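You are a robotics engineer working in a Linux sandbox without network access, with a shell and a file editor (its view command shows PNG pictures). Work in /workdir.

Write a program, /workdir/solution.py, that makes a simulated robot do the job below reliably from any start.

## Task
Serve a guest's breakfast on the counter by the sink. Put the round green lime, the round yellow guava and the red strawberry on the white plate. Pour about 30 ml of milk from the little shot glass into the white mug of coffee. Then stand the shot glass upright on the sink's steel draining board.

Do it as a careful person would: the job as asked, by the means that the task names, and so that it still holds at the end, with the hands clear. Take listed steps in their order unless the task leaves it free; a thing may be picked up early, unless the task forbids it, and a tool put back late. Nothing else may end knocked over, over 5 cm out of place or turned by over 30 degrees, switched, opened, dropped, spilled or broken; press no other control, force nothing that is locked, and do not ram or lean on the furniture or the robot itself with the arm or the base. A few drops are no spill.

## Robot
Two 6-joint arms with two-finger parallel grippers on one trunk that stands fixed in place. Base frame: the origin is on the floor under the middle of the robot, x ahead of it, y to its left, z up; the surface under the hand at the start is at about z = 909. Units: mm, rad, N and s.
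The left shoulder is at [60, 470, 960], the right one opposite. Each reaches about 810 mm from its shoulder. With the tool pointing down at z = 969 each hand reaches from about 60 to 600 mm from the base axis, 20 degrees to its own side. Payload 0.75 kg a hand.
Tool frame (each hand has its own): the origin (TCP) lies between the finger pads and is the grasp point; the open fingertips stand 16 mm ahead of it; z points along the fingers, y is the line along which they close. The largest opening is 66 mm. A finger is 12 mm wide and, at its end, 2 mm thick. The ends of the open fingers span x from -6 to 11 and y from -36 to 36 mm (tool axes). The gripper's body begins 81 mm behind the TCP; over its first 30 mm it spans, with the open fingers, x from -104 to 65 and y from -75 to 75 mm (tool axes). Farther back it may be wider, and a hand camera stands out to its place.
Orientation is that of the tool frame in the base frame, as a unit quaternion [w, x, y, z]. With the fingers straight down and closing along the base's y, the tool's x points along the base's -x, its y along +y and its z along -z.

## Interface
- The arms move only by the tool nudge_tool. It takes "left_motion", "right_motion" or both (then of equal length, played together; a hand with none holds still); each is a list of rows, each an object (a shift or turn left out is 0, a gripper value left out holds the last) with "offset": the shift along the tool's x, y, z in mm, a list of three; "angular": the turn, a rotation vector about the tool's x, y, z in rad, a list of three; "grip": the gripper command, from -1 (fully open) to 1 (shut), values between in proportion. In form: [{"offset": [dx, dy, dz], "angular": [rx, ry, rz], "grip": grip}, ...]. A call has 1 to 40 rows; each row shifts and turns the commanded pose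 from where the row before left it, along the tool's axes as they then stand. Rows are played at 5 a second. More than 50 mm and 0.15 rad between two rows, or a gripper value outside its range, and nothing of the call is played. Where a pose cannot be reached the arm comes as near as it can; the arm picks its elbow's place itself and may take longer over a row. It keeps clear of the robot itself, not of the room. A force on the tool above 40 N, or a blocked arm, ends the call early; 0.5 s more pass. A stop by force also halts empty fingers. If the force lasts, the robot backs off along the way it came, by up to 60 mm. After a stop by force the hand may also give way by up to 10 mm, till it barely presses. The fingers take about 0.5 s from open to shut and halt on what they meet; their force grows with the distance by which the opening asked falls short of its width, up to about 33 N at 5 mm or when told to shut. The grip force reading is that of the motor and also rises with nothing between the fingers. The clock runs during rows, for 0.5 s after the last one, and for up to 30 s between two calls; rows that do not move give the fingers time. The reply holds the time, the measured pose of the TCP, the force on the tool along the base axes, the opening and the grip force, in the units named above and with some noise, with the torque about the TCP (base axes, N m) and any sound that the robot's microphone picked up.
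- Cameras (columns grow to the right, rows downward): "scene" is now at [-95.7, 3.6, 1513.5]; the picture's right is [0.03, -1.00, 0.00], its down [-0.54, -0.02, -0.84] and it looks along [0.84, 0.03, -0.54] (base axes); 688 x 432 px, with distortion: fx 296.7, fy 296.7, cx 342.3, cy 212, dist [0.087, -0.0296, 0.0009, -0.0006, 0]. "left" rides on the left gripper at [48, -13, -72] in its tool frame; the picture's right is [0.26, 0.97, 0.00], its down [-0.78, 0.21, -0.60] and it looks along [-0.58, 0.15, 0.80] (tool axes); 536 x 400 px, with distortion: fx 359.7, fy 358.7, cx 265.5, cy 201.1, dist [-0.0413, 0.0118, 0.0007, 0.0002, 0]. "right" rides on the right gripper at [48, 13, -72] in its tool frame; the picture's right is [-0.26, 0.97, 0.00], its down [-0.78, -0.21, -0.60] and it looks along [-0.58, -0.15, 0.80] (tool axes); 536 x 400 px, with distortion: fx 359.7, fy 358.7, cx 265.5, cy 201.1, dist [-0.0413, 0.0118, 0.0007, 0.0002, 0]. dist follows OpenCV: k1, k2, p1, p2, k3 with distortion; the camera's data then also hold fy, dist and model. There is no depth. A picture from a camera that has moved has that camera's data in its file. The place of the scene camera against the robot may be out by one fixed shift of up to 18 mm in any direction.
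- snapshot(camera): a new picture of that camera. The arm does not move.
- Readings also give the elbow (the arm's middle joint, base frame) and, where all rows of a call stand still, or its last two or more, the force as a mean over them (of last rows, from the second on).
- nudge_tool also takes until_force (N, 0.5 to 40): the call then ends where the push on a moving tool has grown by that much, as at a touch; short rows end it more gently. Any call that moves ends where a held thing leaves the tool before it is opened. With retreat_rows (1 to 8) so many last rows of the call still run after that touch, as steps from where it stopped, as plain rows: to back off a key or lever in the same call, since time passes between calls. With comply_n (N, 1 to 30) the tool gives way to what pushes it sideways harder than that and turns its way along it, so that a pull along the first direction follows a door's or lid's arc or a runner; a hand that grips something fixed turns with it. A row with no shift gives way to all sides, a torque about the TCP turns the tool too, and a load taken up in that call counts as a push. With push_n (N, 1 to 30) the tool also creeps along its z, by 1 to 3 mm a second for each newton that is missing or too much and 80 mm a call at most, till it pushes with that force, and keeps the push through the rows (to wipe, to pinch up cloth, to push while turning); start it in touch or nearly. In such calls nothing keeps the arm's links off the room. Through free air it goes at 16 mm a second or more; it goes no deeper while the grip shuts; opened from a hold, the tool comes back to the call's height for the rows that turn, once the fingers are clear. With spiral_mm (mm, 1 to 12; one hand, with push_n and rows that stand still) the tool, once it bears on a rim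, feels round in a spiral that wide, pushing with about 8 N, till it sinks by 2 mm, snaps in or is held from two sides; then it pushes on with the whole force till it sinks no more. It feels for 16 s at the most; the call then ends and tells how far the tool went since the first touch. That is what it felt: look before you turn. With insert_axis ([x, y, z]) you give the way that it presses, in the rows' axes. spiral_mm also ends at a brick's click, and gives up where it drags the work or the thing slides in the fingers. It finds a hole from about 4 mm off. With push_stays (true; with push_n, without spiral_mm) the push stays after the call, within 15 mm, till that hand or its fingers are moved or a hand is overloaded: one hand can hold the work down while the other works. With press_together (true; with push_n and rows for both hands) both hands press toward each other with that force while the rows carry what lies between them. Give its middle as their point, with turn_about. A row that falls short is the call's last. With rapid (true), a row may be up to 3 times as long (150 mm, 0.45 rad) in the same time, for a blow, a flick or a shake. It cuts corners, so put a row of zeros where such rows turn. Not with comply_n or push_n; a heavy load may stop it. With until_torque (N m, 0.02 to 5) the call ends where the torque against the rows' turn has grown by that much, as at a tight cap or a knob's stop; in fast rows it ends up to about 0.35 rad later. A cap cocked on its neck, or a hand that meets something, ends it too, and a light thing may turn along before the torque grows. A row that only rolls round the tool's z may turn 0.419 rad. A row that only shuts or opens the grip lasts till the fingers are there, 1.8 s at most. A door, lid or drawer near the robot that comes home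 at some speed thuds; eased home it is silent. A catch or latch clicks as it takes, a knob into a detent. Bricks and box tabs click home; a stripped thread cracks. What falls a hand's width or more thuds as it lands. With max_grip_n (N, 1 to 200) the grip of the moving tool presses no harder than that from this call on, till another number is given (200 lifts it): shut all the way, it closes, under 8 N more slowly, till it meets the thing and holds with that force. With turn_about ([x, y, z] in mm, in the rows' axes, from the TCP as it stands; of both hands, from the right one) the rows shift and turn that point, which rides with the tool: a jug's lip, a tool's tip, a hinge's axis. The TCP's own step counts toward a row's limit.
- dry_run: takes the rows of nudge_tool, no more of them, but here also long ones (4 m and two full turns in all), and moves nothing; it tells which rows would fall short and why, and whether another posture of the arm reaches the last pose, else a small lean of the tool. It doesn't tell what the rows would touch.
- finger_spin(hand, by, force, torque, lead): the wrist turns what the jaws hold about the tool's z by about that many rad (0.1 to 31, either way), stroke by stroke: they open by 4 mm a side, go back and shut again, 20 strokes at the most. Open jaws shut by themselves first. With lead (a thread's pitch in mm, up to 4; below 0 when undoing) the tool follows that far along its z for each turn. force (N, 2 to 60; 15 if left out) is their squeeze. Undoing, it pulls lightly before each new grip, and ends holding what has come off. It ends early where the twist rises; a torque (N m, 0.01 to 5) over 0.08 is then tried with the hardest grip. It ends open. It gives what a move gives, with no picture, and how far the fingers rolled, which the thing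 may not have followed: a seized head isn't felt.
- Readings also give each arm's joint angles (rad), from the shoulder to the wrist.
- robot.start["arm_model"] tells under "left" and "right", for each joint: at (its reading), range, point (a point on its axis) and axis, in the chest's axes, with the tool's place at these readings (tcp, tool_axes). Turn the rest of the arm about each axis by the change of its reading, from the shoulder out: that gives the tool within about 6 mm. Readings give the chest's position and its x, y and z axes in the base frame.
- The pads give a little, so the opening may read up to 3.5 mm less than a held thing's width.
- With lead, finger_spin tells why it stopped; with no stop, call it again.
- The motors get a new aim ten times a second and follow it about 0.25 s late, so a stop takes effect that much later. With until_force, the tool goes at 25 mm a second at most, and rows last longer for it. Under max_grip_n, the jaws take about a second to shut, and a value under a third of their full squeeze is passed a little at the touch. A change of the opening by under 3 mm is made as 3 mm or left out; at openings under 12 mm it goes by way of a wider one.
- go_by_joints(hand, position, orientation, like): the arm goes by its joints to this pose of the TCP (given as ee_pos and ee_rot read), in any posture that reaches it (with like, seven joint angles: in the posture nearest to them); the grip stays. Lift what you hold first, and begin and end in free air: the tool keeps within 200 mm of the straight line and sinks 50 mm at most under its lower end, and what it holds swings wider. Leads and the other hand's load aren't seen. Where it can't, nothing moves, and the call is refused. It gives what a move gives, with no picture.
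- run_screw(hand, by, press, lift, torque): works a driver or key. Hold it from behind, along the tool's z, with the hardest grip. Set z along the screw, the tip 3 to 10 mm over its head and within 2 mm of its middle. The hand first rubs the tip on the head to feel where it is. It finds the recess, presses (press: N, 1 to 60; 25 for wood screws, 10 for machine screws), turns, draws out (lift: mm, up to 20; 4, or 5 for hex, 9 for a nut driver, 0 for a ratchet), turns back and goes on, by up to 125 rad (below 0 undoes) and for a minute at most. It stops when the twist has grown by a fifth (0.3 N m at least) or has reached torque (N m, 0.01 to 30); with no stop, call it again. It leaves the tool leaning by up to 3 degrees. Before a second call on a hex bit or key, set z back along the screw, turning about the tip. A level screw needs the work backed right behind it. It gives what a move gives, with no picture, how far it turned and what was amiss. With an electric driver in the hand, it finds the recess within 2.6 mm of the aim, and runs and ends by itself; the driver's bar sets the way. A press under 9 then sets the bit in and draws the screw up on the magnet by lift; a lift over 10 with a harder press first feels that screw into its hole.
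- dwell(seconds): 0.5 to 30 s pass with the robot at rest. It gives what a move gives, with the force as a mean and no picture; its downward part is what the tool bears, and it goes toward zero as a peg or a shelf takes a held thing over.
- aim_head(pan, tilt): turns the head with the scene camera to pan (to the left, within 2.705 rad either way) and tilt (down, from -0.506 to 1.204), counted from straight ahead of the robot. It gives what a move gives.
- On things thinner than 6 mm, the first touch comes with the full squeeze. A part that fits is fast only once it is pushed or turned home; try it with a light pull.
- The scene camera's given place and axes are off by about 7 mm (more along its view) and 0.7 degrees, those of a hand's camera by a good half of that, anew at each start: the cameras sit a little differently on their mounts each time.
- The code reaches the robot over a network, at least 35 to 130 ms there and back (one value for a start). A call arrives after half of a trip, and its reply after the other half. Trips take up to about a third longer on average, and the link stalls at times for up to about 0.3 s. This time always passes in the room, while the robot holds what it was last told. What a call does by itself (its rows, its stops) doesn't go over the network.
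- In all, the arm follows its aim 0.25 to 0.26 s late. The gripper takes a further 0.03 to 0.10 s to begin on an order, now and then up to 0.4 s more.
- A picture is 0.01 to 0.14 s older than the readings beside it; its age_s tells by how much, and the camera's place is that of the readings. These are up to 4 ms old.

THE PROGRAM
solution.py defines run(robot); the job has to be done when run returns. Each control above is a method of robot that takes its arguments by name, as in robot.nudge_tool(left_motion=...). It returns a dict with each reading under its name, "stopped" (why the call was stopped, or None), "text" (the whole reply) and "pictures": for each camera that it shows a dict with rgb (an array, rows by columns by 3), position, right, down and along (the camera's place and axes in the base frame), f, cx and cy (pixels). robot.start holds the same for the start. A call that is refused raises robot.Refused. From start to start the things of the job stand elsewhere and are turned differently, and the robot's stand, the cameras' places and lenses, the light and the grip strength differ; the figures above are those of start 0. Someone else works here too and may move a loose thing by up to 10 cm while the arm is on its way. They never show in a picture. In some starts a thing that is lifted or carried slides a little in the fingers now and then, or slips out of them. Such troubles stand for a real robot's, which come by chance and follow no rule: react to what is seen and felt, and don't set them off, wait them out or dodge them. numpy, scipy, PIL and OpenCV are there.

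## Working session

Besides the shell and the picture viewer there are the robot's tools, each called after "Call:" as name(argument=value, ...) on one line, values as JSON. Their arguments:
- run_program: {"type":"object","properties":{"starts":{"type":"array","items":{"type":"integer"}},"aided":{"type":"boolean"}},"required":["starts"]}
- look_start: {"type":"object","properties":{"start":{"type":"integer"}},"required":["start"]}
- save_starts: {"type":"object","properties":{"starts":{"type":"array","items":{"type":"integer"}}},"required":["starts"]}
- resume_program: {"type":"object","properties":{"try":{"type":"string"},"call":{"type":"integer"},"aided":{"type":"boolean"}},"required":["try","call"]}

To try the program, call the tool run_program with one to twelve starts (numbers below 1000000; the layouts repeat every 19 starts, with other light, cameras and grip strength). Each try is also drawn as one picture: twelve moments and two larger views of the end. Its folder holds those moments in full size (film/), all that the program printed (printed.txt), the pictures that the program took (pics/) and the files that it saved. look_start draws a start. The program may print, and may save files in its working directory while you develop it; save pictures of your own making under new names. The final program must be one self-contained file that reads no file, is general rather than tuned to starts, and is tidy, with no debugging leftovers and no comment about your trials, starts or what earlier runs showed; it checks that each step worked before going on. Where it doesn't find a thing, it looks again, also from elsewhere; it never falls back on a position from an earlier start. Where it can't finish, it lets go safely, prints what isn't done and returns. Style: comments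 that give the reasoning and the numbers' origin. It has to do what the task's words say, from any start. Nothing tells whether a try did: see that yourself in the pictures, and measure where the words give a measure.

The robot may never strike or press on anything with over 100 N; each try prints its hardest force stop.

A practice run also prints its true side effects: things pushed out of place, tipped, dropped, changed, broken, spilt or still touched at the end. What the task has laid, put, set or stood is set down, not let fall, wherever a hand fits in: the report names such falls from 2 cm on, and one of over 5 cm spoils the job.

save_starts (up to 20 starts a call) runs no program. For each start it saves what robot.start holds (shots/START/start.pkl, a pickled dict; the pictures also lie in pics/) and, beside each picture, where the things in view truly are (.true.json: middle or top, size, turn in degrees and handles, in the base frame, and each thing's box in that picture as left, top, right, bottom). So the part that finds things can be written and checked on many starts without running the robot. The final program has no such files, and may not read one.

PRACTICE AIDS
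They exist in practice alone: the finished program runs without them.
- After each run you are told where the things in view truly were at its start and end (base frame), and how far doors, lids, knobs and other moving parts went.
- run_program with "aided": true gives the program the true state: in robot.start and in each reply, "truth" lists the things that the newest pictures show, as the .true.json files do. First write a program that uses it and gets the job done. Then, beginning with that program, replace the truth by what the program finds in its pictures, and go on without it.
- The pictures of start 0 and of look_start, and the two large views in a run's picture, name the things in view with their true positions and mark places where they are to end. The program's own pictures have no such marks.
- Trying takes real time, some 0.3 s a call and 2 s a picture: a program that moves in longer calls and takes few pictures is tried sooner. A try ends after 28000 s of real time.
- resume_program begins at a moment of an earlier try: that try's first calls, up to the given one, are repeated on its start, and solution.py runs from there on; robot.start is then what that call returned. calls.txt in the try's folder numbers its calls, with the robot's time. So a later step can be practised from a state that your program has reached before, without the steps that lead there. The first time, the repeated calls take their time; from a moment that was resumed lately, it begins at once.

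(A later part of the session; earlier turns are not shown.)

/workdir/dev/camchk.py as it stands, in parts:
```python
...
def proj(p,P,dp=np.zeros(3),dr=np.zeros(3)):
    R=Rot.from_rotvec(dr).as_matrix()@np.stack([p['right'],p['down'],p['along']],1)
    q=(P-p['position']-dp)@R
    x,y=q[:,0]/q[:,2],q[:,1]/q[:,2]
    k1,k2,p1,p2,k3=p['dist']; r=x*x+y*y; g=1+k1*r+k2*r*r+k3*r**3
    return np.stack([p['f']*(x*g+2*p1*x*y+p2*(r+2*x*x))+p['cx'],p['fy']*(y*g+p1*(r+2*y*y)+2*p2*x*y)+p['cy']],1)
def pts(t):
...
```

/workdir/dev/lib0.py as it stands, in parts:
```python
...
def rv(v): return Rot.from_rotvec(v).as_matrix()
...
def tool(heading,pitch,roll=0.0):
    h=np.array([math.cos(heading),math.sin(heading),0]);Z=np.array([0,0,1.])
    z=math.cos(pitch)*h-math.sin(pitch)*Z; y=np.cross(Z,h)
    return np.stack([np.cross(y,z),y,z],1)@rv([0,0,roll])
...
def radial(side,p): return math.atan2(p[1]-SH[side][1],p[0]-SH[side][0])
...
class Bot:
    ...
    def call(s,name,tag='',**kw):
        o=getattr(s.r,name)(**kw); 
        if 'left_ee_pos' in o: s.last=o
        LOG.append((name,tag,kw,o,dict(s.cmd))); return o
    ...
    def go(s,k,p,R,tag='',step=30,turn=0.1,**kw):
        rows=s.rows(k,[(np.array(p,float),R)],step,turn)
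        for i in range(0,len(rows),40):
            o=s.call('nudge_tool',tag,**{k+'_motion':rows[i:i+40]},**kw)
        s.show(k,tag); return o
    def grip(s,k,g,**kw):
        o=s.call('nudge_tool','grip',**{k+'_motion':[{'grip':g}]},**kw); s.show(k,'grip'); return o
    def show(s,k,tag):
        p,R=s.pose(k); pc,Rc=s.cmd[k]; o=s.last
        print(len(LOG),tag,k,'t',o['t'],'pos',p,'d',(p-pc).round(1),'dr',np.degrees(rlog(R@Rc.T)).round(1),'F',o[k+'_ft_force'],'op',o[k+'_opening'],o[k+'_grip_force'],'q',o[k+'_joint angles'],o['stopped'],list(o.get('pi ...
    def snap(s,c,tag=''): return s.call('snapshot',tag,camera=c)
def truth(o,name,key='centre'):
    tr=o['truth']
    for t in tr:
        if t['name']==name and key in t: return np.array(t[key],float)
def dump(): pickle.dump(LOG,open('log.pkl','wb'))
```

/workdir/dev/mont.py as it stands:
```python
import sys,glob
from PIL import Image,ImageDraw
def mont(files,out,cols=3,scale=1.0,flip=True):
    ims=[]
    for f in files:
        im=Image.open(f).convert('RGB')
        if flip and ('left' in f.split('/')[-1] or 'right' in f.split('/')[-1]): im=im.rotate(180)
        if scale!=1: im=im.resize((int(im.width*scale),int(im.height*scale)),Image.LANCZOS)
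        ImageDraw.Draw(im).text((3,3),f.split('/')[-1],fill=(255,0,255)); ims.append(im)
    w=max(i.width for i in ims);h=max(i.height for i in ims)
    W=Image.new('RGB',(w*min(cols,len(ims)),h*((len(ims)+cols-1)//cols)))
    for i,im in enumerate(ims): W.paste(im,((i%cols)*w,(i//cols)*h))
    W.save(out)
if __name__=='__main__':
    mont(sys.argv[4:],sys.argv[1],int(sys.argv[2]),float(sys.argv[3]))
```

View /workdir/pics/a.png

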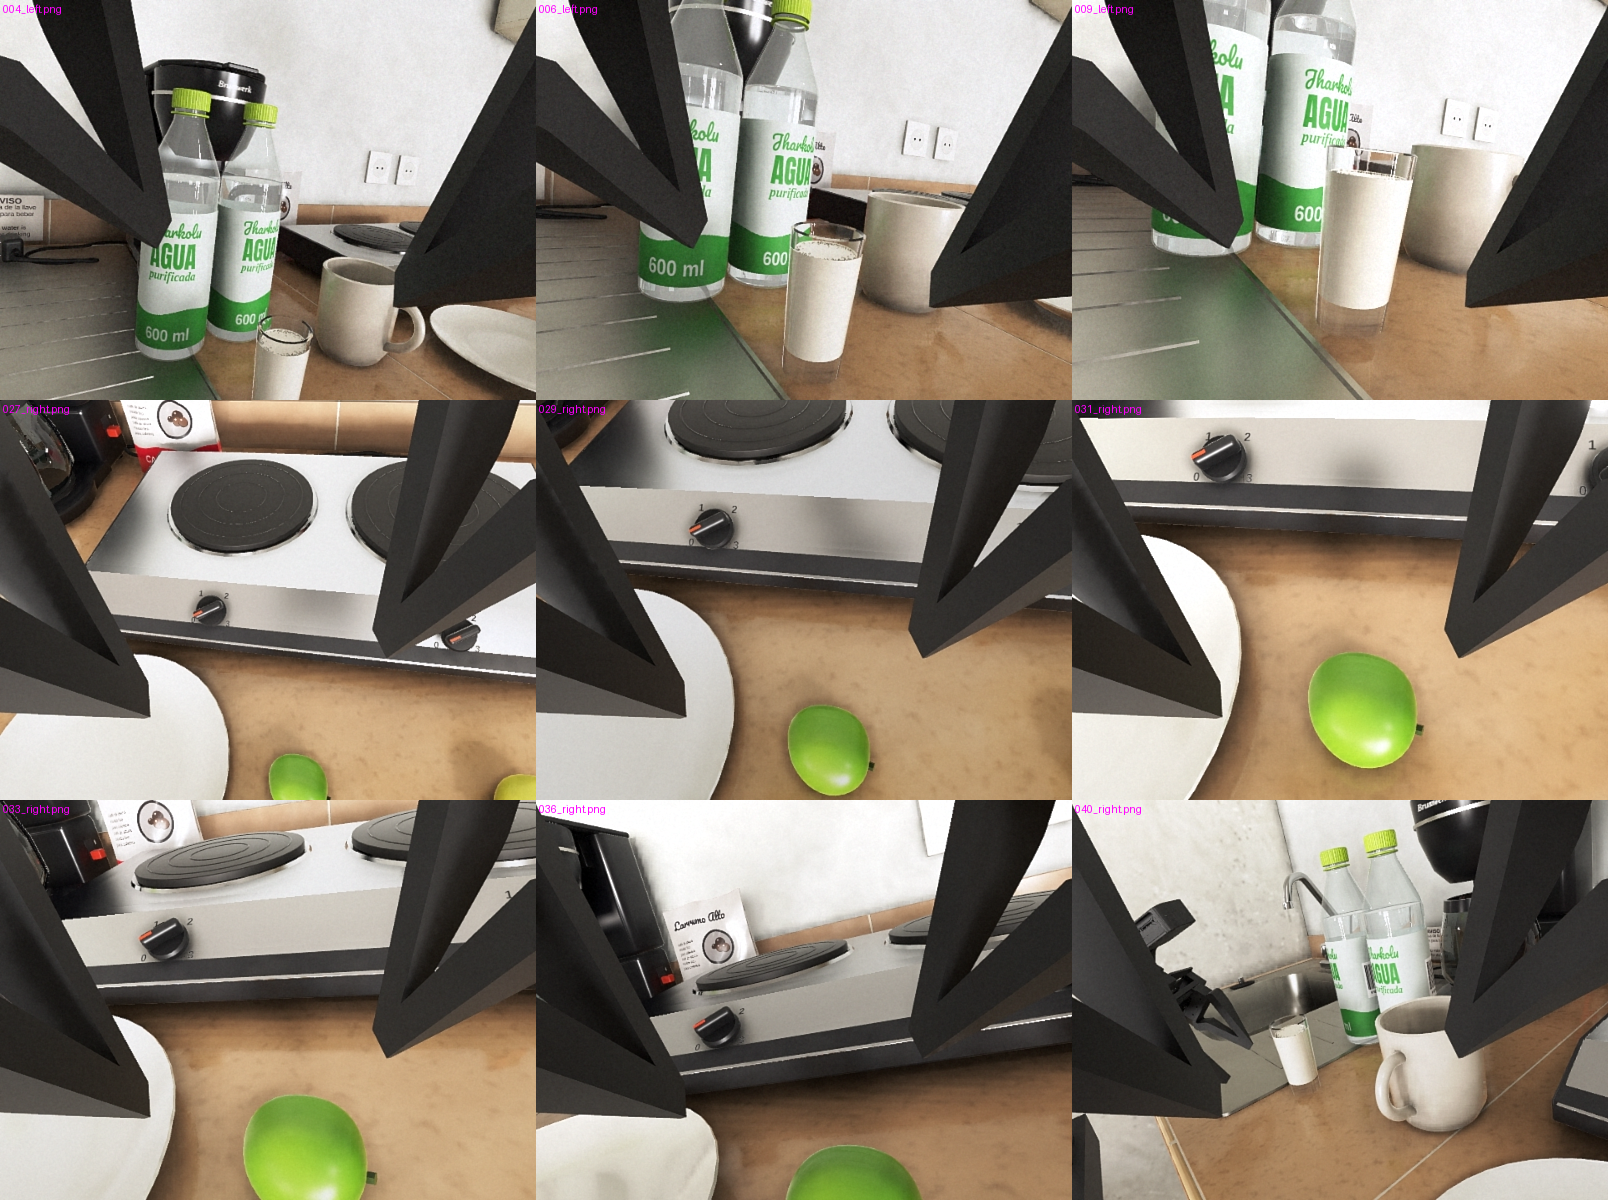

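View /workdir/pics/b.png

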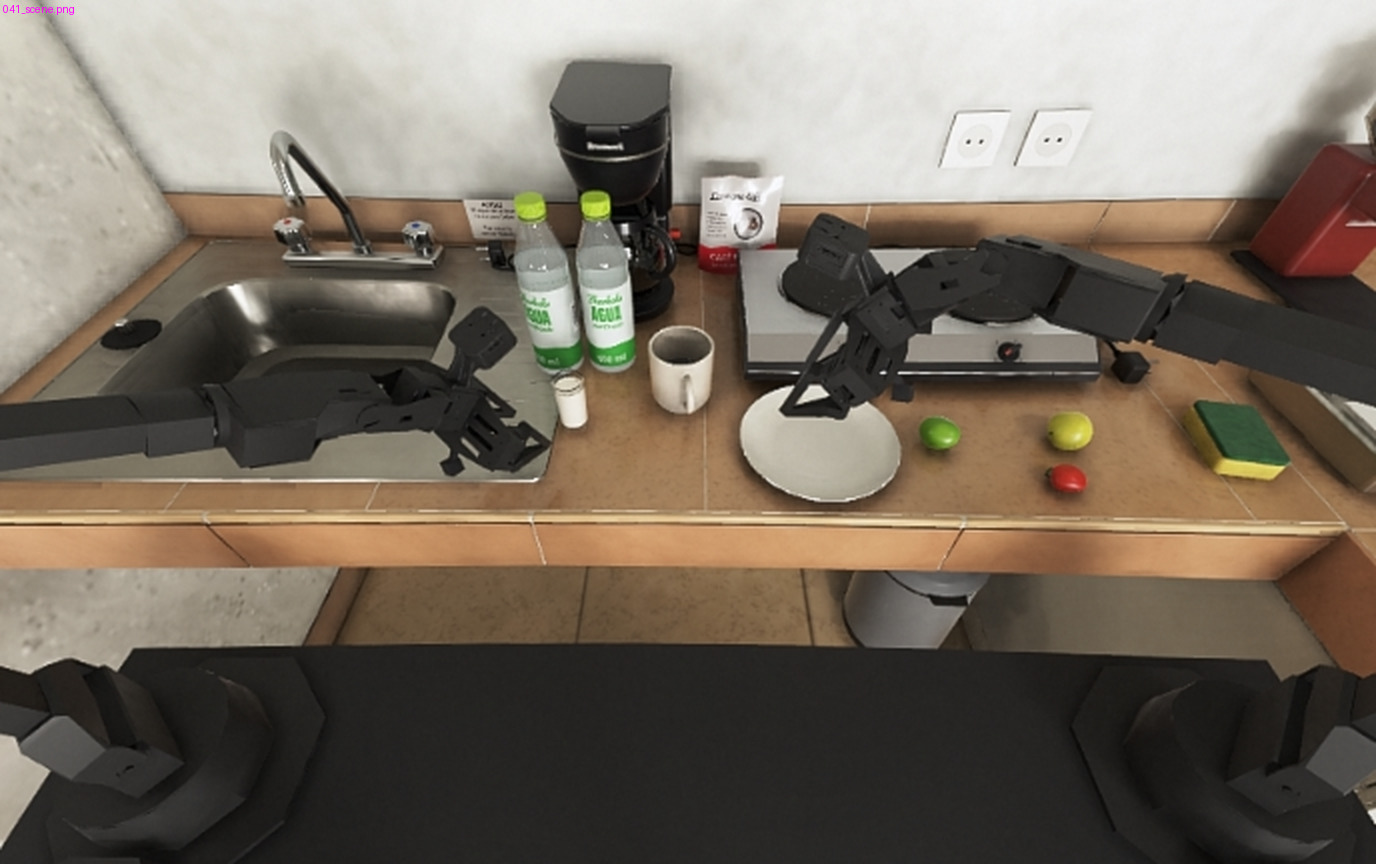

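```bash
cd /workdir; cat > dev/handchk.py <<'E'
import pickle,sys,numpy as np,cv2
sys.path.insert(0,'dev')
from camchk import *
L=pickle.load(open(sys.argv[1],'rb'))
ims=[]
for name,tag,kw,o,cmd in L:
    if name!='snapshot' or kw['camera']=='scene': continue
    p=o['pictures'][kw['camera']]; im=p['rgb'].copy()
    print(tag,p['position'],p['along'])
    for t in o['truth']:
        if 'box' in t and t.get('size') and pts(t) is not None:
            u=proj(p,pts(t)); print('   ',t['name'],t['box'],np.r_[u.min(0),u.max(0)].round(0), 'dist',np.linalg.norm(t['centre']-p['position']).round())
E
python3 dev/handchk.py runs/002_start0/log.pkl
```

```text
far [ 237.3  301.6 1131. ] [ 0.8422 -0.5131 -0.1655]
mid [ 278.6  270.  1042.9] [ 0.8422 -0.5166 -0.1547]
near [ 300.4  252.4 1001.5] [ 0.8402 -0.517  -0.1633]
lime200_90 [ 347.2 -307.6 1220.7] [ 0.5919  0.131  -0.7954]
lime120_90 [ 352.1 -307.3 1129.7] [ 0.5664  0.119  -0.8155]
lime60_90 [ 348.9 -309.1 1074.4] [ 0.5791  0.1255 -0.8056]
lime60_70 [ 332.2 -317.8 1050.9] [ 0.7842  0.2288 -0.5768]
lime60_50 [ 318.8 -324.2 1025.4] [ 0.918   0.2967 -0.263 ]
lime150_50 [ 318.5 -324.  1109. ] [ 0.9172  0.2968 -0.2656]
peek [ 290.8 -175.1 1111.5] [ 0.4671  0.8218 -0.3263]
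```

```bash
cd /workdir; python3 - <<'E'
import pickle
L=pickle.load(open('runs/002_start0/log.pkl','rb'))
for name,tag,kw,o,cmd in L:
    if name=='snapshot' and tag in('near','lime60_90'): print(tag,kw,o['truth'][:4],o['taken'],'\n')
E
head -c 600 runs/002_start0/printed.txt; ls runs/002_start0/pics/*true* ; head -12 runs/002_start0/calls.txt
```

```text
near {'camera': 'left'} [{'name': 'strawberry', 'centre': [334.0, -424.0, 937.0], 'size': [37.0, 29.0, 29.0], 'yaw': -126.0, 'tilt': 0, 'foot_top_z': [923.0, 952.0]}, {'name': 'side plate', 'top': [390.0, -150.0, 931.0], 'size': [105.0, 105.0], 'yaw': -90.0}, {'name': 'guava', 'centre': [405.0, -453.0, 946.0], 'size': [50.0, 44.0, 46.0], 'yaw': -74.0, 'tilt': 0, 'foot_top_z': [923.0, 969.0]}, {'name': 'lime', 'centre': [399.0, -297.0, 944.0], 'size': [45.0, 39.0, 41.0], 'yaw': 75.0, 'tilt': 0, 'foot_top_z': [923.0, 964.0]}]  

near {'camera': 'scene'} [{'name': 'strawberry', 'centre': [334.0, -424.0, 937.0], 'size': [37.0, 29.0, 29.0], 'yaw': -126.0, 'tilt': 0, 'foot_top_z': [923.0, 952.0]}, {'name': 'side plate', 'top': [390.0, -150.0, 931.0], 'size': [105.0, 105.0], 'yaw': -90.0}, {'name': 'guava', 'centre': [405.0, -453.0, 946.0], 'size': [50.0, 44.0, 46.0], 'yaw': -74.0, 'tilt': 0, 'foot_top_z': [923.0, 969.0]}, {'name': 'lime', 'centre': [399.0, -297.0, 944.0], 'size': [45.0, 39.0, 41.0], 'yaw': 75.0, 'tilt': 0, 'foot_top_z': [923.0, 964.0]}]  

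lime60_90 {'camera': 'right'} [{'name': 'strawberry', 'centre': [334.0, -424.0, 937.0], 'size': [37.0, 29.0, 29.0], 'yaw': -126.0, 'tilt': 0, 'foot_top_z': [923.0, 952.0]}, {'name': 'side plate', 'top': [390.0, -150.0, 931.0], 'size': [105.0, 105.0], 'yaw': -90.0}, {'name': 'guava', 'centre': [405.0, -453.0, 946.0], 'size': [50.0, 44.0, 46.0], 'yaw': -74.0, 'tilt': 0, 'foot_top_z': [923.0, 969.0]}, {'name': 'lime', 'centre': [399.0, -297.0, 944.0], 'size': [45.0, 39.0, 41.0], 'yaw': 75.0, 'tilt': 0, 'foot_top_z': [923.0, 964.0]}]  

[{'name': 'strawberry', 'centre': [334.0, -424.0, 937.0], 'size': [37.0, 29.0, 29.0], 'yaw': -126.0, 'tilt': 0, 'foot_top_z': [923.0, 952.0]}, {'name': 'side plate', 'top': [390.0, -150.0, 931.0], 'size': [105.0, 105.0], 'yaw': -90.0}, {'name': 'guava', 'centre': [405.0, -453.0, 946.0], 'size': [50.0, 44.0, 46.0], 'yaw': -74.0, 'tilt': 0, 'foot_top_z': [923.0, 969.0]}, {'name': 'lime', 'centre': [399.0, -297.0, 944.0], 'size': [45.0, 39.0, 41.0], 'yaw': 75.0, 'tilt': 0, 'foot_top_z': [923.0, 964.0]}, {'name': 'shot glass', 'centre': [426.0, 158.0, 963.0], 'size': [40.0, 40.0, 80.0], 'yaw': 91.1 1.2 s aim_head
2 1.3 s snapshot
3 4.0 s nudge_tool
4 4.1 s snapshot
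5 5.4 s nudge_tool
6 5.5 s snapshot
7 6.5 s nudge_tool
8 6.5 s snapshot
9 6.6 s snapshot
10 7.5 s nudge_tool
11 8.3 s nudge_tool
12 9.0 s nudge_toolls: cannot access 'runs/002_start0/pics/*true*': No such file or directory
```

```bash
cd /workdir; cat > dev/handchk.py <<'E'
import pickle,sys,numpy as np,cv2
sys.path.insert(0,'dev')
from camchk import *
L=pickle.load(open(sys.argv[1],'rb'))
ims=[]
for name,tag,kw,o,cmd in L:
    if name!='snapshot' or kw['camera']=='scene': continue
    p=o['pictures'][kw['camera']]; im=np.ascontiguousarray(p['rgb'][...,::-1]).copy()
    for t in o['truth']:
        if t.get('size') and 'centre' in t:
            P=pts(t)
            if t['name'] in('coffee mug','water bottle'):
                a=np.linspace(0,6.28,60);r=t['size'][1]/2;P=np.concatenate([np.stack([r*np.cos(a),r*np.sin(a),0*a+z*t['size'][2]/2],1) for z in(-1,1)])+t['centre']
            if P is None or ((P-p['position'])@p['along']).min()<30: continue
            u=proj(p,P)
            if t['name'] in('lime','guava','strawberry'): cv2.polylines(im,[cv2.convexHull(u.astype(np.int32))],True,(255,0,255))
            else:
                for q in u.astype(int):
                    if abs(q).max()<2000: cv2.circle(im,tuple(map(int,q)),1,(255,0,255),-1)
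    ims.append(im[::-1,::-1])
ims=ims[:6]+ims[-3:]
cv2.imwrite('pics/a.png',np.vstack([np.hstack(ims[i:i+3]) for i in(0,3,6)]))
E
python3 dev/handchk.py runs/002_start0/log.pkl
```

```text
(no output)
```

View /workdir/pics/a.png

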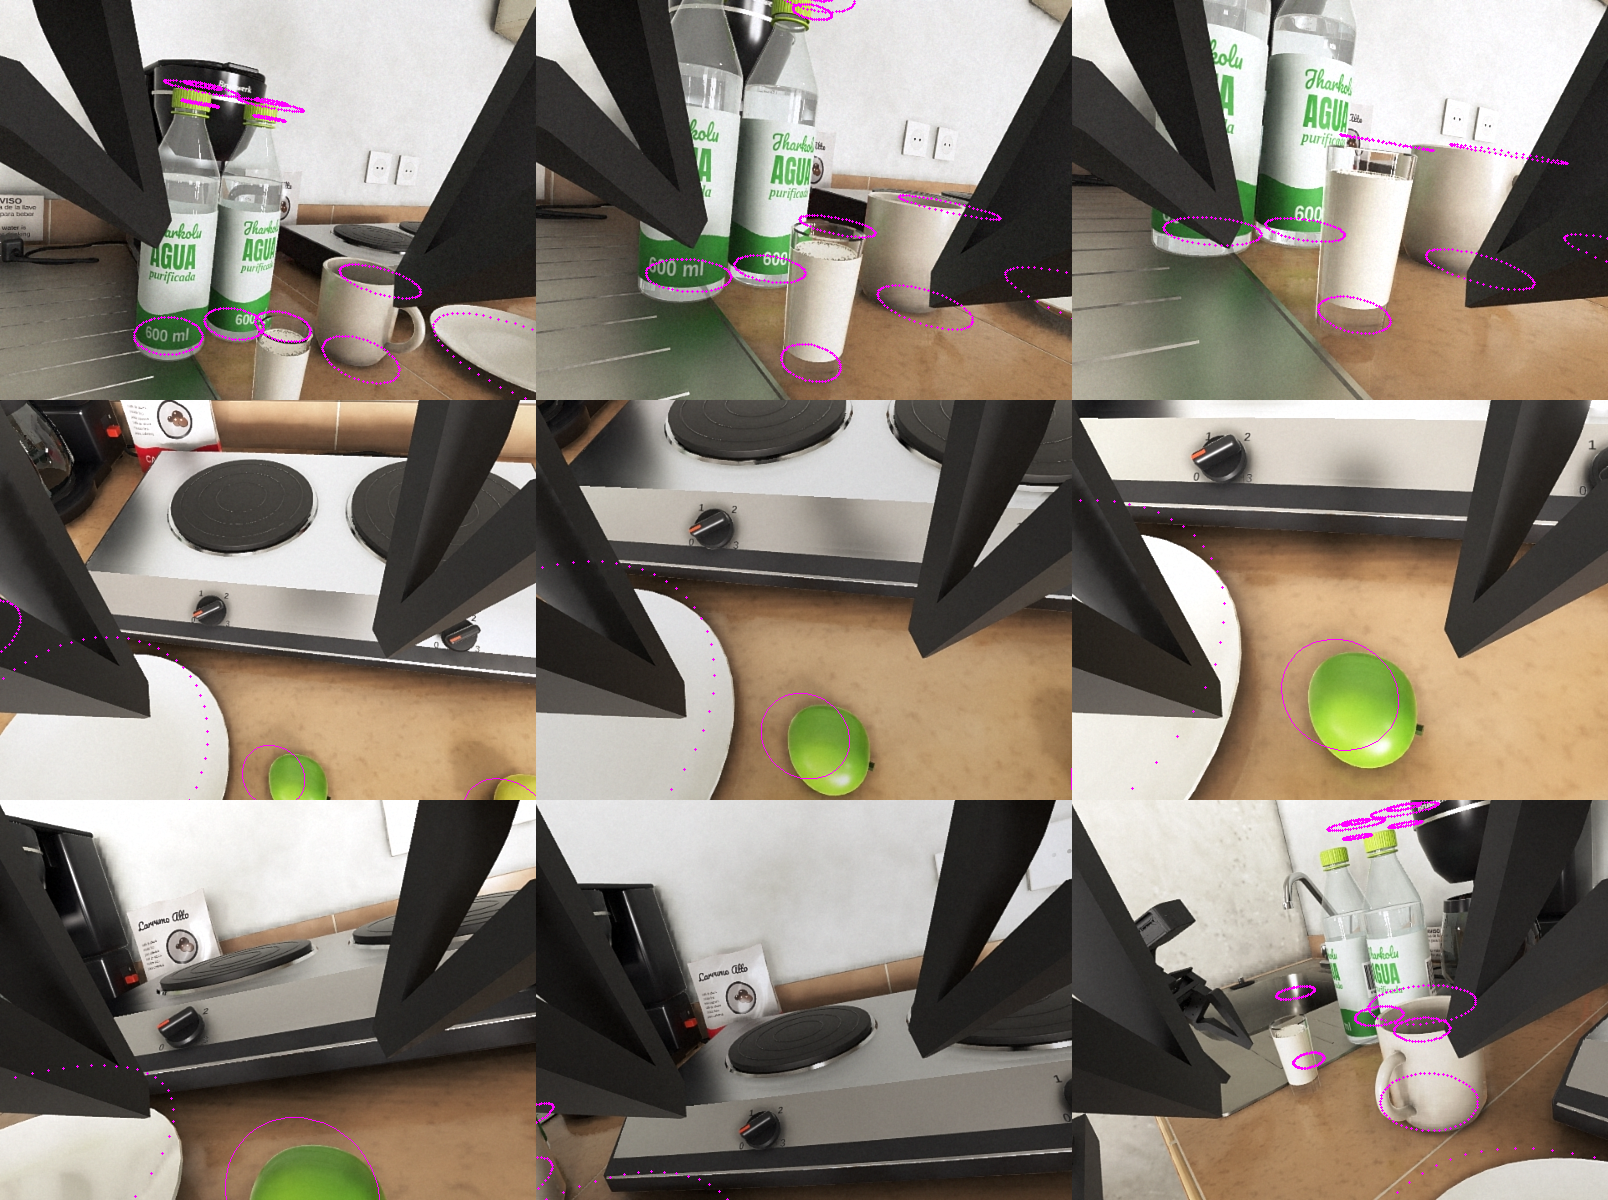

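```bash
cd /workdir; cat >> dev/lib0.py <<'E'
def settle(b,k,p,R,tag,n=3,tol=2):
    p=np.array(p,float); b.go(k,p,R,tag)
    for i in range(n):
        e=p-b.pose(k)[0]
        if np.abs(e).max()<tol: break
        b.go(k,b.cmd[k][0]+e,R,tag+'c')
def mug_axis(o):
    for t in o['truth']:
        if t['name']=='coffee mug':
            a=math.radians(t['yaw']); return np.array(t['centre'])-19*np.array([math.cos(a),math.sin(a),0])
E
cat > dev/e2.py <<'E'
def run(robot):
    b=Bot(robot); st=robot.start; Z=np.array([0,0,1.])
    try:
        b.call('aim_head',pan=0.0,tilt=0.75)
        G=truth(st,'shot glass'); M=mug_axis(st)
        P=math.radians(45); hd=radial('left',G); R=tool(hd,P); h=np.array([math.cos(hd),math.sin(hd),0])
        b.go('right',[400,-150,1200],tool(math.radians(45),math.radians(70)),'peek')
        b.go('right',[400,-130,1060],tool(math.radians(60),math.radians(45)),'peek'); b.snap('right','peek')
        b.go('left',G-150*h+[0,0,150],R,'far')
        settle(b,'left',G-70*h+[0,0,20],R,'near'); b.snap('left','near')
        b.go('left',G-35*h+[0,0,10],R,'near2',step=10); b.snap('left','near2')
        b.go('left',G-10*h+[0,0,4],R,'near3',step=10)
        settle(b,'left',G+[0,0,2],R,'at'); b.snap('left','at'); b.snap('right','at')
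        b.grip('left',1,max_grip_n=20); b.snap('left','held'); b.snap('right','held')
        T=b.pose('left')[0]; ug=b.pose('left')[1].T@Z; top=1003-T[2]
        b.go('left',G+[0,0,115],R,'up',step=12); b.snap('left','up')
        hd=radial('left',M); R0=tool(hd,P)
        def pose(phi):
            Rr=R0@rv([0,0,phi]); u=Rr@ug; th=math.acos(u[2]); t=u*[1,1,0]
            t=t/np.linalg.norm(t) if th>0.1 else np.cross(Z,R0[:,2]*[1,1,0])*math.sqrt(2)
            d=t*math.cos(th)-Z*math.sin(th)
            hgt=min(80*math.cos(th)+15,(26*math.cos(th)+10)/max(math.sin(th),.01)+3)
            lip=np.array([M[0],M[1],1011+hgt])-14*t
            return lip-top*u-20*d,Rr,math.degrees(th)
        def path(a,c,n):
            rows=b.rows('left',[pose(math.radians(x))[:2] for x in np.linspace(a,c,n+1)[1:]])
            b.call('nudge_tool',f'roll{c}',left_motion=rows); b.show('left',f'roll{c} th {pose(math.radians(c))[2]:.1f}')
        p,Rr,_=pose(0); b.go('left',p,Rr,'over',step=12); b.snap('left','over'); b.snap('right','over'); b.snap('scene','over')
        prev=0
        for a in (-40,-55,-70,-85,-95):
            path(prev,a,10); prev=a
            b.snap('right',f'roll{a}')
            o=b.call('dwell',seconds=1.5); print(o['text'][-200:])
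            b.snap('left',f'roll{a}'); b.snap('scene',f'roll{a}')
        path(prev,0,20); b.call('dwell',seconds=1)
        b.snap('left','back'); b.snap('right','back'); b.snap('scene','back')
    finally: dump()
E
cat dev/lib0.py dev/e2.py > solution.py
```

```text
(no output)
```

Call:
run_program(starts=[0], aided=true)

```text
start 0: the program ran to its end; ended at 55 s after 55 calls; force stops 0; side effects: shot is still touched; something was spilt; picture: runs/003_start0/film.png
truly, at the start (base frame, mm): strawberry middle [334.0, -424.0, 937.0], turned -126.0 degrees; side plate top [390.0, -150.0, 931.0], turned -90.0 degrees; guava middle [405.0, -453.0, 946.0], turned -74.0 degrees; lime middle [399.0, -297.0, 944.0], turned 75.0 degrees; shot glass middle [426.0, 158.0, 963.0], turned 91.0 degrees; coffee mug middle [468.0, 18.0, 967.0], turned -170.0 degrees; draining board top [460.0, 285.0, 923.0], turned -90.0 degrees; side plate middle [390.0, -150.0, 935.0], turned -90.0 degrees; small plate dial middle [522.0, -205.0, 974.0], turned to 0.0 degrees (shut 0.0, open 240.0); lid middle [555.0, 197.0, 1158.0], turned -115.0 degrees; water bottle middle [555.0, 197.0, 1043.0], turned -115.0 degrees; large plate dial middle [522.0, -415.0, 974.0], turned to 0.0 degrees (shut 0.0, open 240.0); lid middle [562.0, 122.0, 1158.0], turned -85.0 degrees; tap spout middle [737.0, 546.0, 1097.0], turned to 0.0 degrees (shut -60.0, open 45.0)
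truly, at the end (base frame, mm): strawberry middle [334.0, -424.0, 937.0], turned -126.0 degrees; side plate top [390.0, -150.0, 931.0], turned -90.0 degrees; guava middle [405.0, -453.0, 946.0], turned -74.0 degrees; lime middle [399.0, -297.0, 944.0], turned 75.0 degrees; shot glass middle [455.0, -8.0, 1040.0], turned 75.0 degrees; coffee mug middle [477.0, 34.0, 968.0], turned -174.0 degrees; draining board top [460.0, 285.0, 923.0], turned -90.0 degrees; side plate middle [390.0, -150.0, 935.0], turned -90.0 degrees; small plate dial middle [522.0, -205.0, 974.0], turned to 0.0 degrees (shut 0.0, open 240.0); water bottle middle [562.0, 122.0, 1043.0], turned -85.0 degrees; lid middle [562.0, 122.0, 1158.0], turned -85.0 degrees; water bottle middle [555.0, 197.0, 1043.0], turned -115.0 degrees; lid middle [555.0, 197.0, 1158.0], turned -115.0 degrees; coffee jug middle [707.0, 98.0, 1013.0], turned -128.0 degrees; hot plate middle [640.0, -300.0, 957.0], turned -90.0 degrees; large plate dial middle [522.0, -415.0, 974.0], turned to 0.0 degrees (shut 0.0, open 240.0)
truly, parts that move: small plate dial turns from 0 (shut) to 240 (open) degrees: 0 at the start, 0 to 0 on the way, 0 at the end; large plate dial turns from 0 (shut) to 240 (open) degrees: 0 at the start, 0 to 0 on the way, 0 at the end; tap spout turns from -60 (shut) to 45 (open) degrees: 0 at the start, 0 to 0 on the way, 0 at the end
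e []
20 up left t 20.8 pos [ 425.8  157.2 1059.5] d [ -0.2  -0.8 -18.5] dr [ 1.8  1.4 -0.1] F [0.7, -2.0, -9.5] op 34.6 19.5 q [0.71, -0.028, 0.0, 1.785, -0.009, 0.641, 0.002] None []
22 over left t 24.2 pos [ 461.9   -1.8 1064.6] d [-0.1  0.8 -4.7] dr [0.9 0.  0. ] F [-12.8, 17.4, -8.5] op 34.2 19.5 q [0.885, 0.436, 0.0, 1.131, -0.084, 0.806, 0.105] None []
26 roll-40 th 28.5 left t 26.9 pos [ 462.6  -18.4 1059.1] d [ 1.2  2.5 -0.9] dr [ 1.  -0.1 -0.1] F [2.2, -2.1, 5.5] op 33.1 18.8 q [0.906, 0.492, 0.0, 1.061, -0.105, 0.822, 0.826] None []
 0.0, 1.789, 0.421, 0.672, -0.607]
right_elbow: [106.0, -433.1, 1259.9]
chest position: [0.0, -0.1, 960.0]
chest axes: [[1.0, 0.0, 0.0], [0.0, 1.0, 0.0], [0.0, 0.0, 1.0]]
head pan, tilt: [0.002, 0.75]
31 roll-55 th 38.6 left t 31.8 pos [ 464.1  -24.7 1041. ] d [-0.   1.6 -5.3] dr [ 1.3  0.2 -0.1] F [-9.8, 13.8, -3.8] op 33.1 18.7 q [0.909, 0.52, 0.0, 1.07, -0.105, 0.791, 1.093] None []
 0.0, 1.789, 0.422, 0.672, -0.607]
right_elbow: [105.0, -433.9, 1259.9]
chest position: [0.0, -0.1, 960.0]
chest axes: [[1.0, 0.0, 0.0], [0.0, 1.0, 0.0], [0.0, 0.0, 1.0]]
head pan, tilt: [0.002, 0.75]
36 roll-70 th 48.2 left t 36.6 pos [ 467.5  -29.6 1035.5] d [-1.1  0.9 -5.5] dr [ 1.2 -0.  -0.2] F [-14.0, 18.0, -7.7] op 33.1 18.3 q [0.911, 0.545, 0.0, 1.049, -0.11, 0.782, 1.358] None []
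 0.0, 1.791, 0.422, 0.672, -0.607]
right_elbow: [105.0, -433.9, 1259.9]
chest position: [0.0, -0.1, 960.0]
chest axes: [[1.0, 0.0, 0.0], [0.0, 1.0, 0.0], [0.0, 0.0, 1.0]]
head pan, tilt: [0.002, 0.75]
41 roll-85 th 57.4 left t 41.4 pos [ 472.6  -32.7 1033.1] d [-1.8  0.5 -6.4] dr [ 1.1  0.1 -0.1] F [-13.6, 19.0, -6.8] op 32.7 19.7 q [0.906, 0.569, 0.0, 1.016, -0.101, 0.791, 1.613] None []
, 0.0, 1.789, 0.422, 0.67, -0.607]
right_elbow: [105.0, -433.9, 1259.9]
chest position: [0.0, -0.1, 960.0]
chest axes: [[1.0, 0.0, 0.0], [0.0, 1.0, 0.0], [0.0, 0.0, 1.0]]
head pan, tilt: [0.002, 0.75]
46 roll-95 th 63.1 left t 46.2 pos [ 476.6  -33.8 1033.3] d [-2.3  0.3 -6.2] dr [ 1.1 -0.1 -0.2] F [-14.6, 17.5, -6.2] op 32.7 18.5 q [0.901, 0.583, 0.0, 0.993, -0.094, 0.799, 1.775] None []
, 0.0, 1.789, 0.422, 0.67, -0.609]
right_elbow: [105.0, -433.9, 1259.9]
chest position: [0.0, -0.1, 960.0]
chest axes: [[1.0, 0.0, 0.0], [0.0, 1.0, 0.0], [0.0, 0.0, 1.0]]
head pan, tilt: [0.002, 0.75]
51 roll0 th 0.7 left t 53.0 pos [ 460.2   -9.6 1043.2] d [ -1.8  -7.  -26.1] dr [2.1 1.8 0. ] F [11.4, -17.8, 0.7] op 32.7 19.6 q [0.894, 0.478, 0.0, 1.119, -0.08, 0.812, 0.113] None []
```

```bash
cd /workdir/runs/003_start0; grep -E '^[0-9]+ ' printed.txt | cut -c1-150 | head -18; ls pics/*.png | tr '\n' ' '; cd pics; python3 /workdir/dev/mont.py /workdir/pics/a.png 4 0.8 $(ls *_left.png | tail -n +2);  python3 /workdir/dev/mont.py /workdir/pics/b.png 4 0.8 $(ls *_right.png | tail -n +2)
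```

```text
2 peek right t 3.5 pos [ 396.9 -152.6 1201.6] d [-3.1 -2.6  1.6] dr [-0.2  0.3 -0.5] F [-14.4, -12.1, -16.5] op 66.1 0.0 q [0.752, 0.283, 0.0, 0.731, 
3 peek right t 5.3 pos [ 403.1 -128.  1050.6] d [ 3.1  2.  -9.4] dr [-1.4  1.1  0.4] F [12.3, 10.7, 2.8] op 66.1 0.2 q [0.679, 0.007, 0.0, 1.777, 0.41
5 far left t 8.3 pos [ 311.7  256.1 1114.2] d [-0.1  0.8  1.2] dr [0.4 0.1 0.2] F [3.6, -1.8, 8.3] op 66.1 0.1 q [0.709, -0.562, 0.0, 2.096, -0.01, 0.
6 near left t 10.1 pos [373.7 203.5 987.4] d [1.  0.1 4.4] dr [ 0.3 -0.3 -0.2] F [0.9, -2.0, 6.0] op 66.1 0.1 q [0.703, -0.185, 0.0, 2.231, 0.0, 0.311
7 nearc left t 10.8 pos [373.7 204.3 983.2] d [1.9 1.  4.6] dr [ 0.4 -0.3 -0.1] F [1.0, 0.8, 6.7] op 66.1 0.1 q [0.703, -0.178, 0.0, 2.241, -0.009, 0.
9 near2 left t 12.3 pos [396.3 184.5 971.7] d [-3.1  3.8 -1.3] dr [ 0.9  0.4 -0. ] F [-9.5, 7.5, 1.0] op 66.1 0.1 q [0.705, -0.061, 0.0, 2.149, -0.01,
11 near3 left t 13.6 pos [415.9 168.1 964.5] d [-2.5  3.6 -2.5] dr [ 0.8  0.3 -0.2] F [-9.3, 7.5, 0.4] op 66.1 0.0 q [0.703, 0.028, 0.0, 2.068, 0.0, 0
12 at left t 14.5 pos [423.9 162.6 961.9] d [-2.1  4.6 -3.1] dr [ 0.8  0.3 -0.2] F [-10.9, 7.5, 0.8] op 66.1 0.1 q [0.702, 0.061, 0.0, 2.035, 0.005, 0
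13 atc left t 15.2 pos [428.2 158.7 965.8] d [ 0.1  5.3 -2.3] dr [ 0.6  0.  -0.1] F [-7.9, 9.1, -1.4] op 66.1 0.1 q [0.703, 0.07, 0.0, 2.012, -0.009, 
14 atc left t 16.0 pos [426.9 156.4 966.1] d [ 1.   3.7 -1.2] dr [ 0.6  0.  -0.1] F [-6.1, 7.4, 0.4] op 66.1 0.1 q [0.71, 0.072, 0.0, 2.011, -0.03, 0.
17 grip left t 18.1 pos [426.3 155.2 966.1] d [ 0.4  2.5 -1.2] dr [ 0.7 -0.1 -0.1] F [-5.8, 5.3, 0.0] op 34.6 19.4 q [0.716, 0.072, 0.0, 2.011, -0.044
20 up left t 20.8 pos [ 425.8  157.2 1059.5] d [ -0.2  -0.8 -18.5] dr [ 1.8  1.4 -0.1] F [0.7, -2.0, -9.5] op 34.6 19.5 q [0.71, -0.028, 0.0, 1.785, -
22 over left t 24.2 pos [ 461.9   -1.8 1064.6] d [-0.1  0.8 -4.7] dr [0.9 0.  0. ] F [-12.8, 17.4, -8.5] op 34.2 19.5 q [0.885, 0.436, 0.0, 1.131, -0.
26 roll-40 th 28.5 left t 26.9 pos [ 462.6  -18.4 1059.1] d [ 1.2  2.5 -0.9] dr [ 1.  -0.1 -0.1] F [2.2, -2.1, 5.5] op 33.1 18.8 q [0.906, 0.492, 0.0,
31 roll-55 th 38.6 left t 31.8 pos [ 464.1  -24.7 1041. ] d [-0.   1.6 -5.3] dr [ 1.3  0.2 -0.1] F [-9.8, 13.8, -3.8] op 33.1 18.7 q [0.909, 0.52, 0.0
36 roll-70 th 48.2 left t 36.6 pos [ 467.5  -29.6 1035.5] d [-1.1  0.9 -5.5] dr [ 1.2 -0.  -0.2] F [-14.0, 18.0, -7.7] op 33.1 18.3 q [0.911, 0.545, 0
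41 roll-85 th 57.4 left t 41.4 pos [ 472.6  -32.7 1033.1] d [-1.8  0.5 -6.4] dr [ 1.1  0.1 -0.1] F [-13.6, 19.0, -6.8] op 32.7 19.7 q [0.906, 0.569, 0
46 roll-95 th 63.1 left t 46.2 pos [ 476.6  -33.8 1033.3] d [-2.3  0.3 -6.2] dr [ 1.1 -0.1 -0.2] F [-14.6, 17.5, -6.2] op 32.7 18.5 q [0.901, 0.583, 0
pics/000_left.png pics/000_right.png pics/000_scene.png pics/005_right.png pics/010_left.png pics/012_left.png pics/018_left.png pics/019_right.png pics/021_left.png pics/022_right.png pics/024_left.png pics/027_left.png pics/028_right.png pics/029_scene.png pics/031_right.png pics/033_left.png pics/034_scene.png pics/036_right.png pics/038_left.png pics/039_scene.png pics/041_right.png pics/043_left.png pics/044_scene.png pics/046_right.png pics/048_left.png pics/049_scene.png pics/051_right.png pics/053_left.png pics/054_scene.png pics/058_left.png pics/059_right.png pics/060_scene.png 
```

View /workdir/pics/a.png

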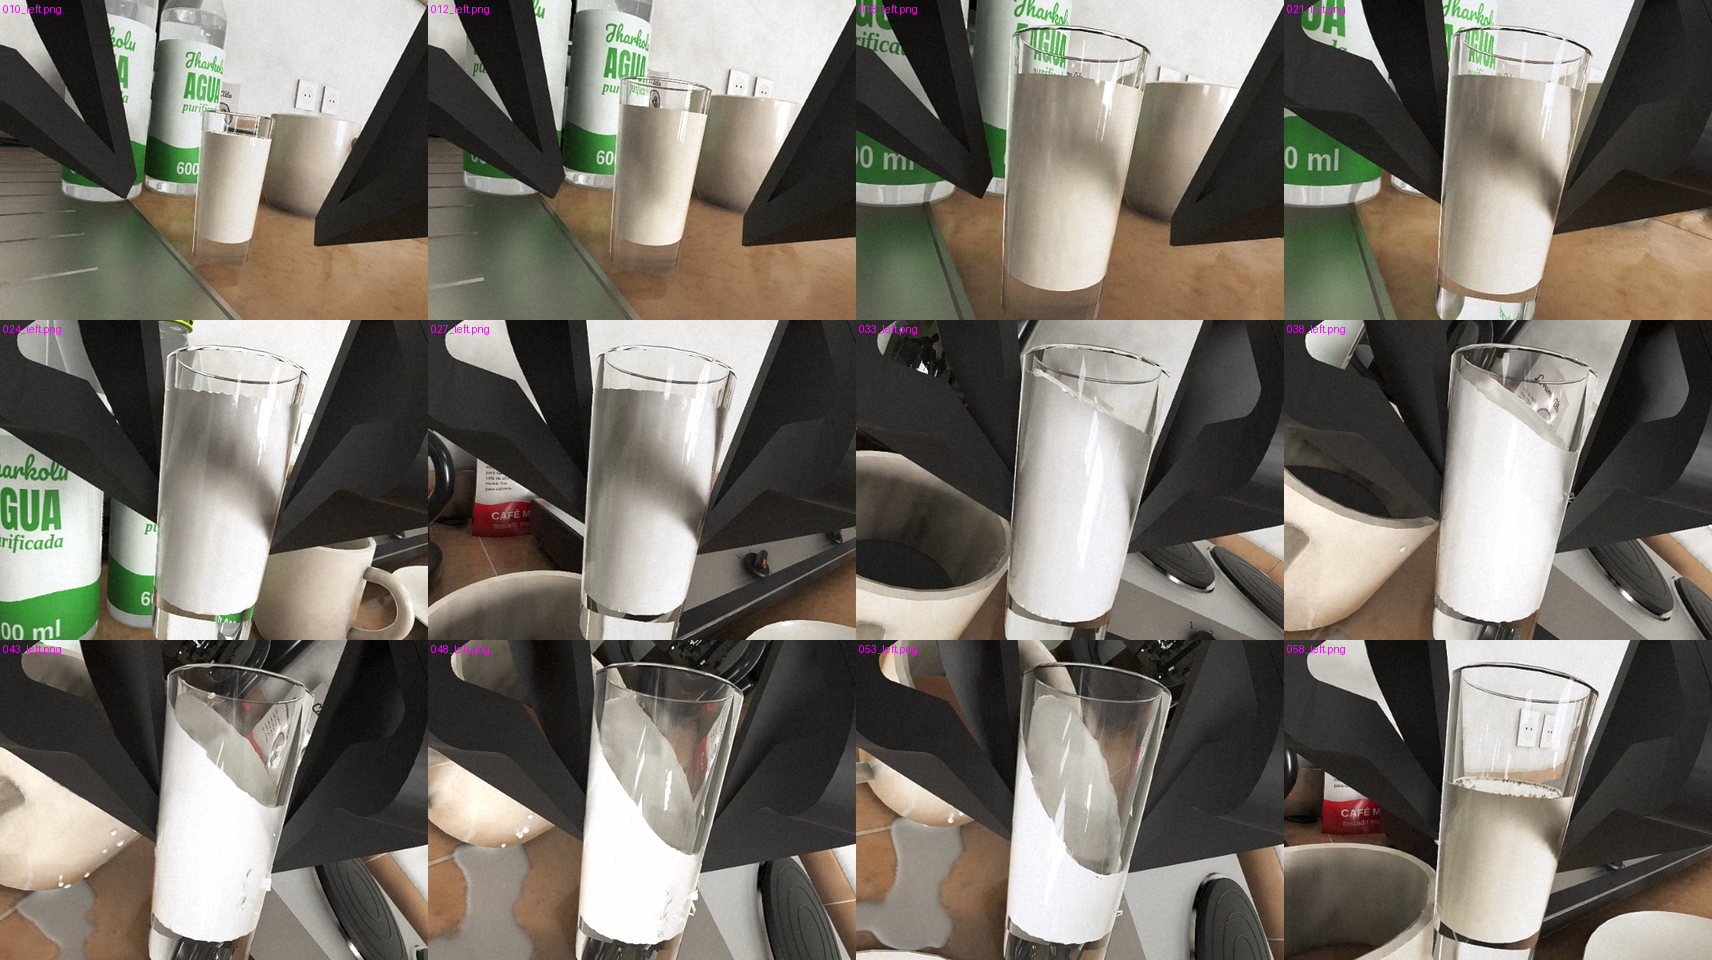

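View /workdir/pics/b.png

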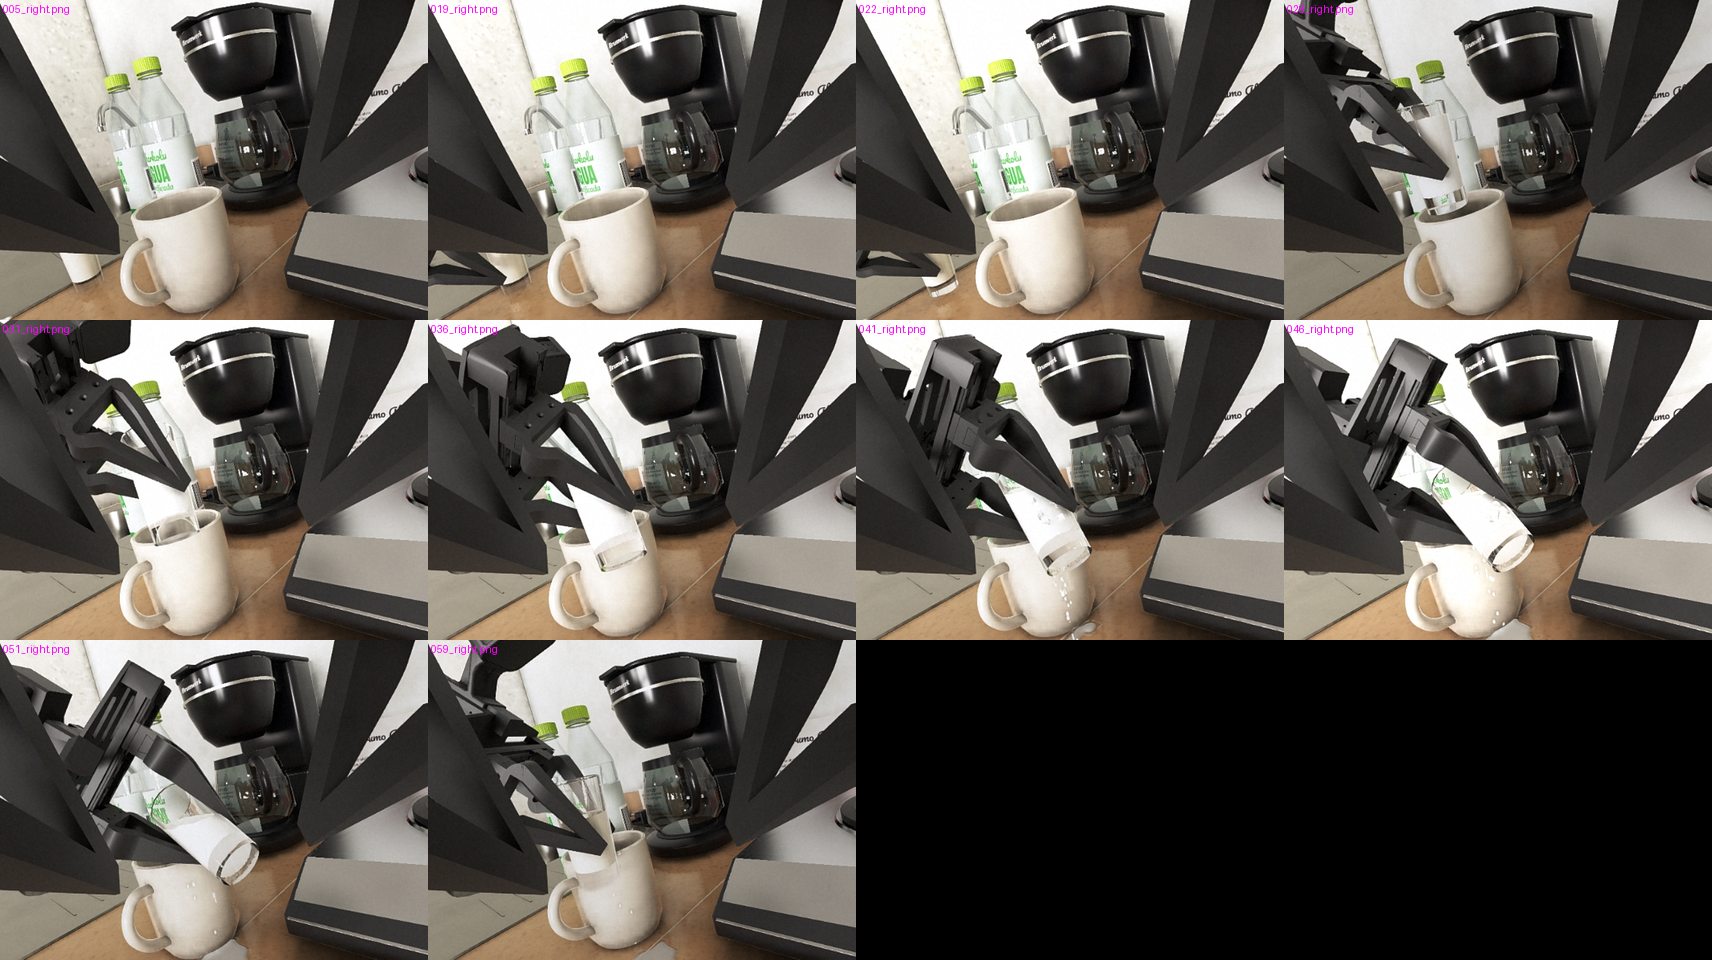

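```bash
cd /workdir/runs/003_start0/pics; python3 - <<'E'
from PIL import Image
W=Image.new('RGB',(1600,1100))
for i,f in enumerate(['036_right','041_right','046_right','051_right']):
    W.paste(Image.open(f+'.png').rotate(180).crop((110,100,350,400)).resize((400,500),Image.LANCZOS),(i*400,0))
for i,f in enumerate(['039_scene','044_scene','049_scene','054_scene']):
    W.paste(Image.open(f+'.png').crop((290,130,370,250)).resize((400,600),Image.LANCZOS),(i*400,500))
W.save('/workdir/pics/a.png')
E
```

```text
(no output)
```

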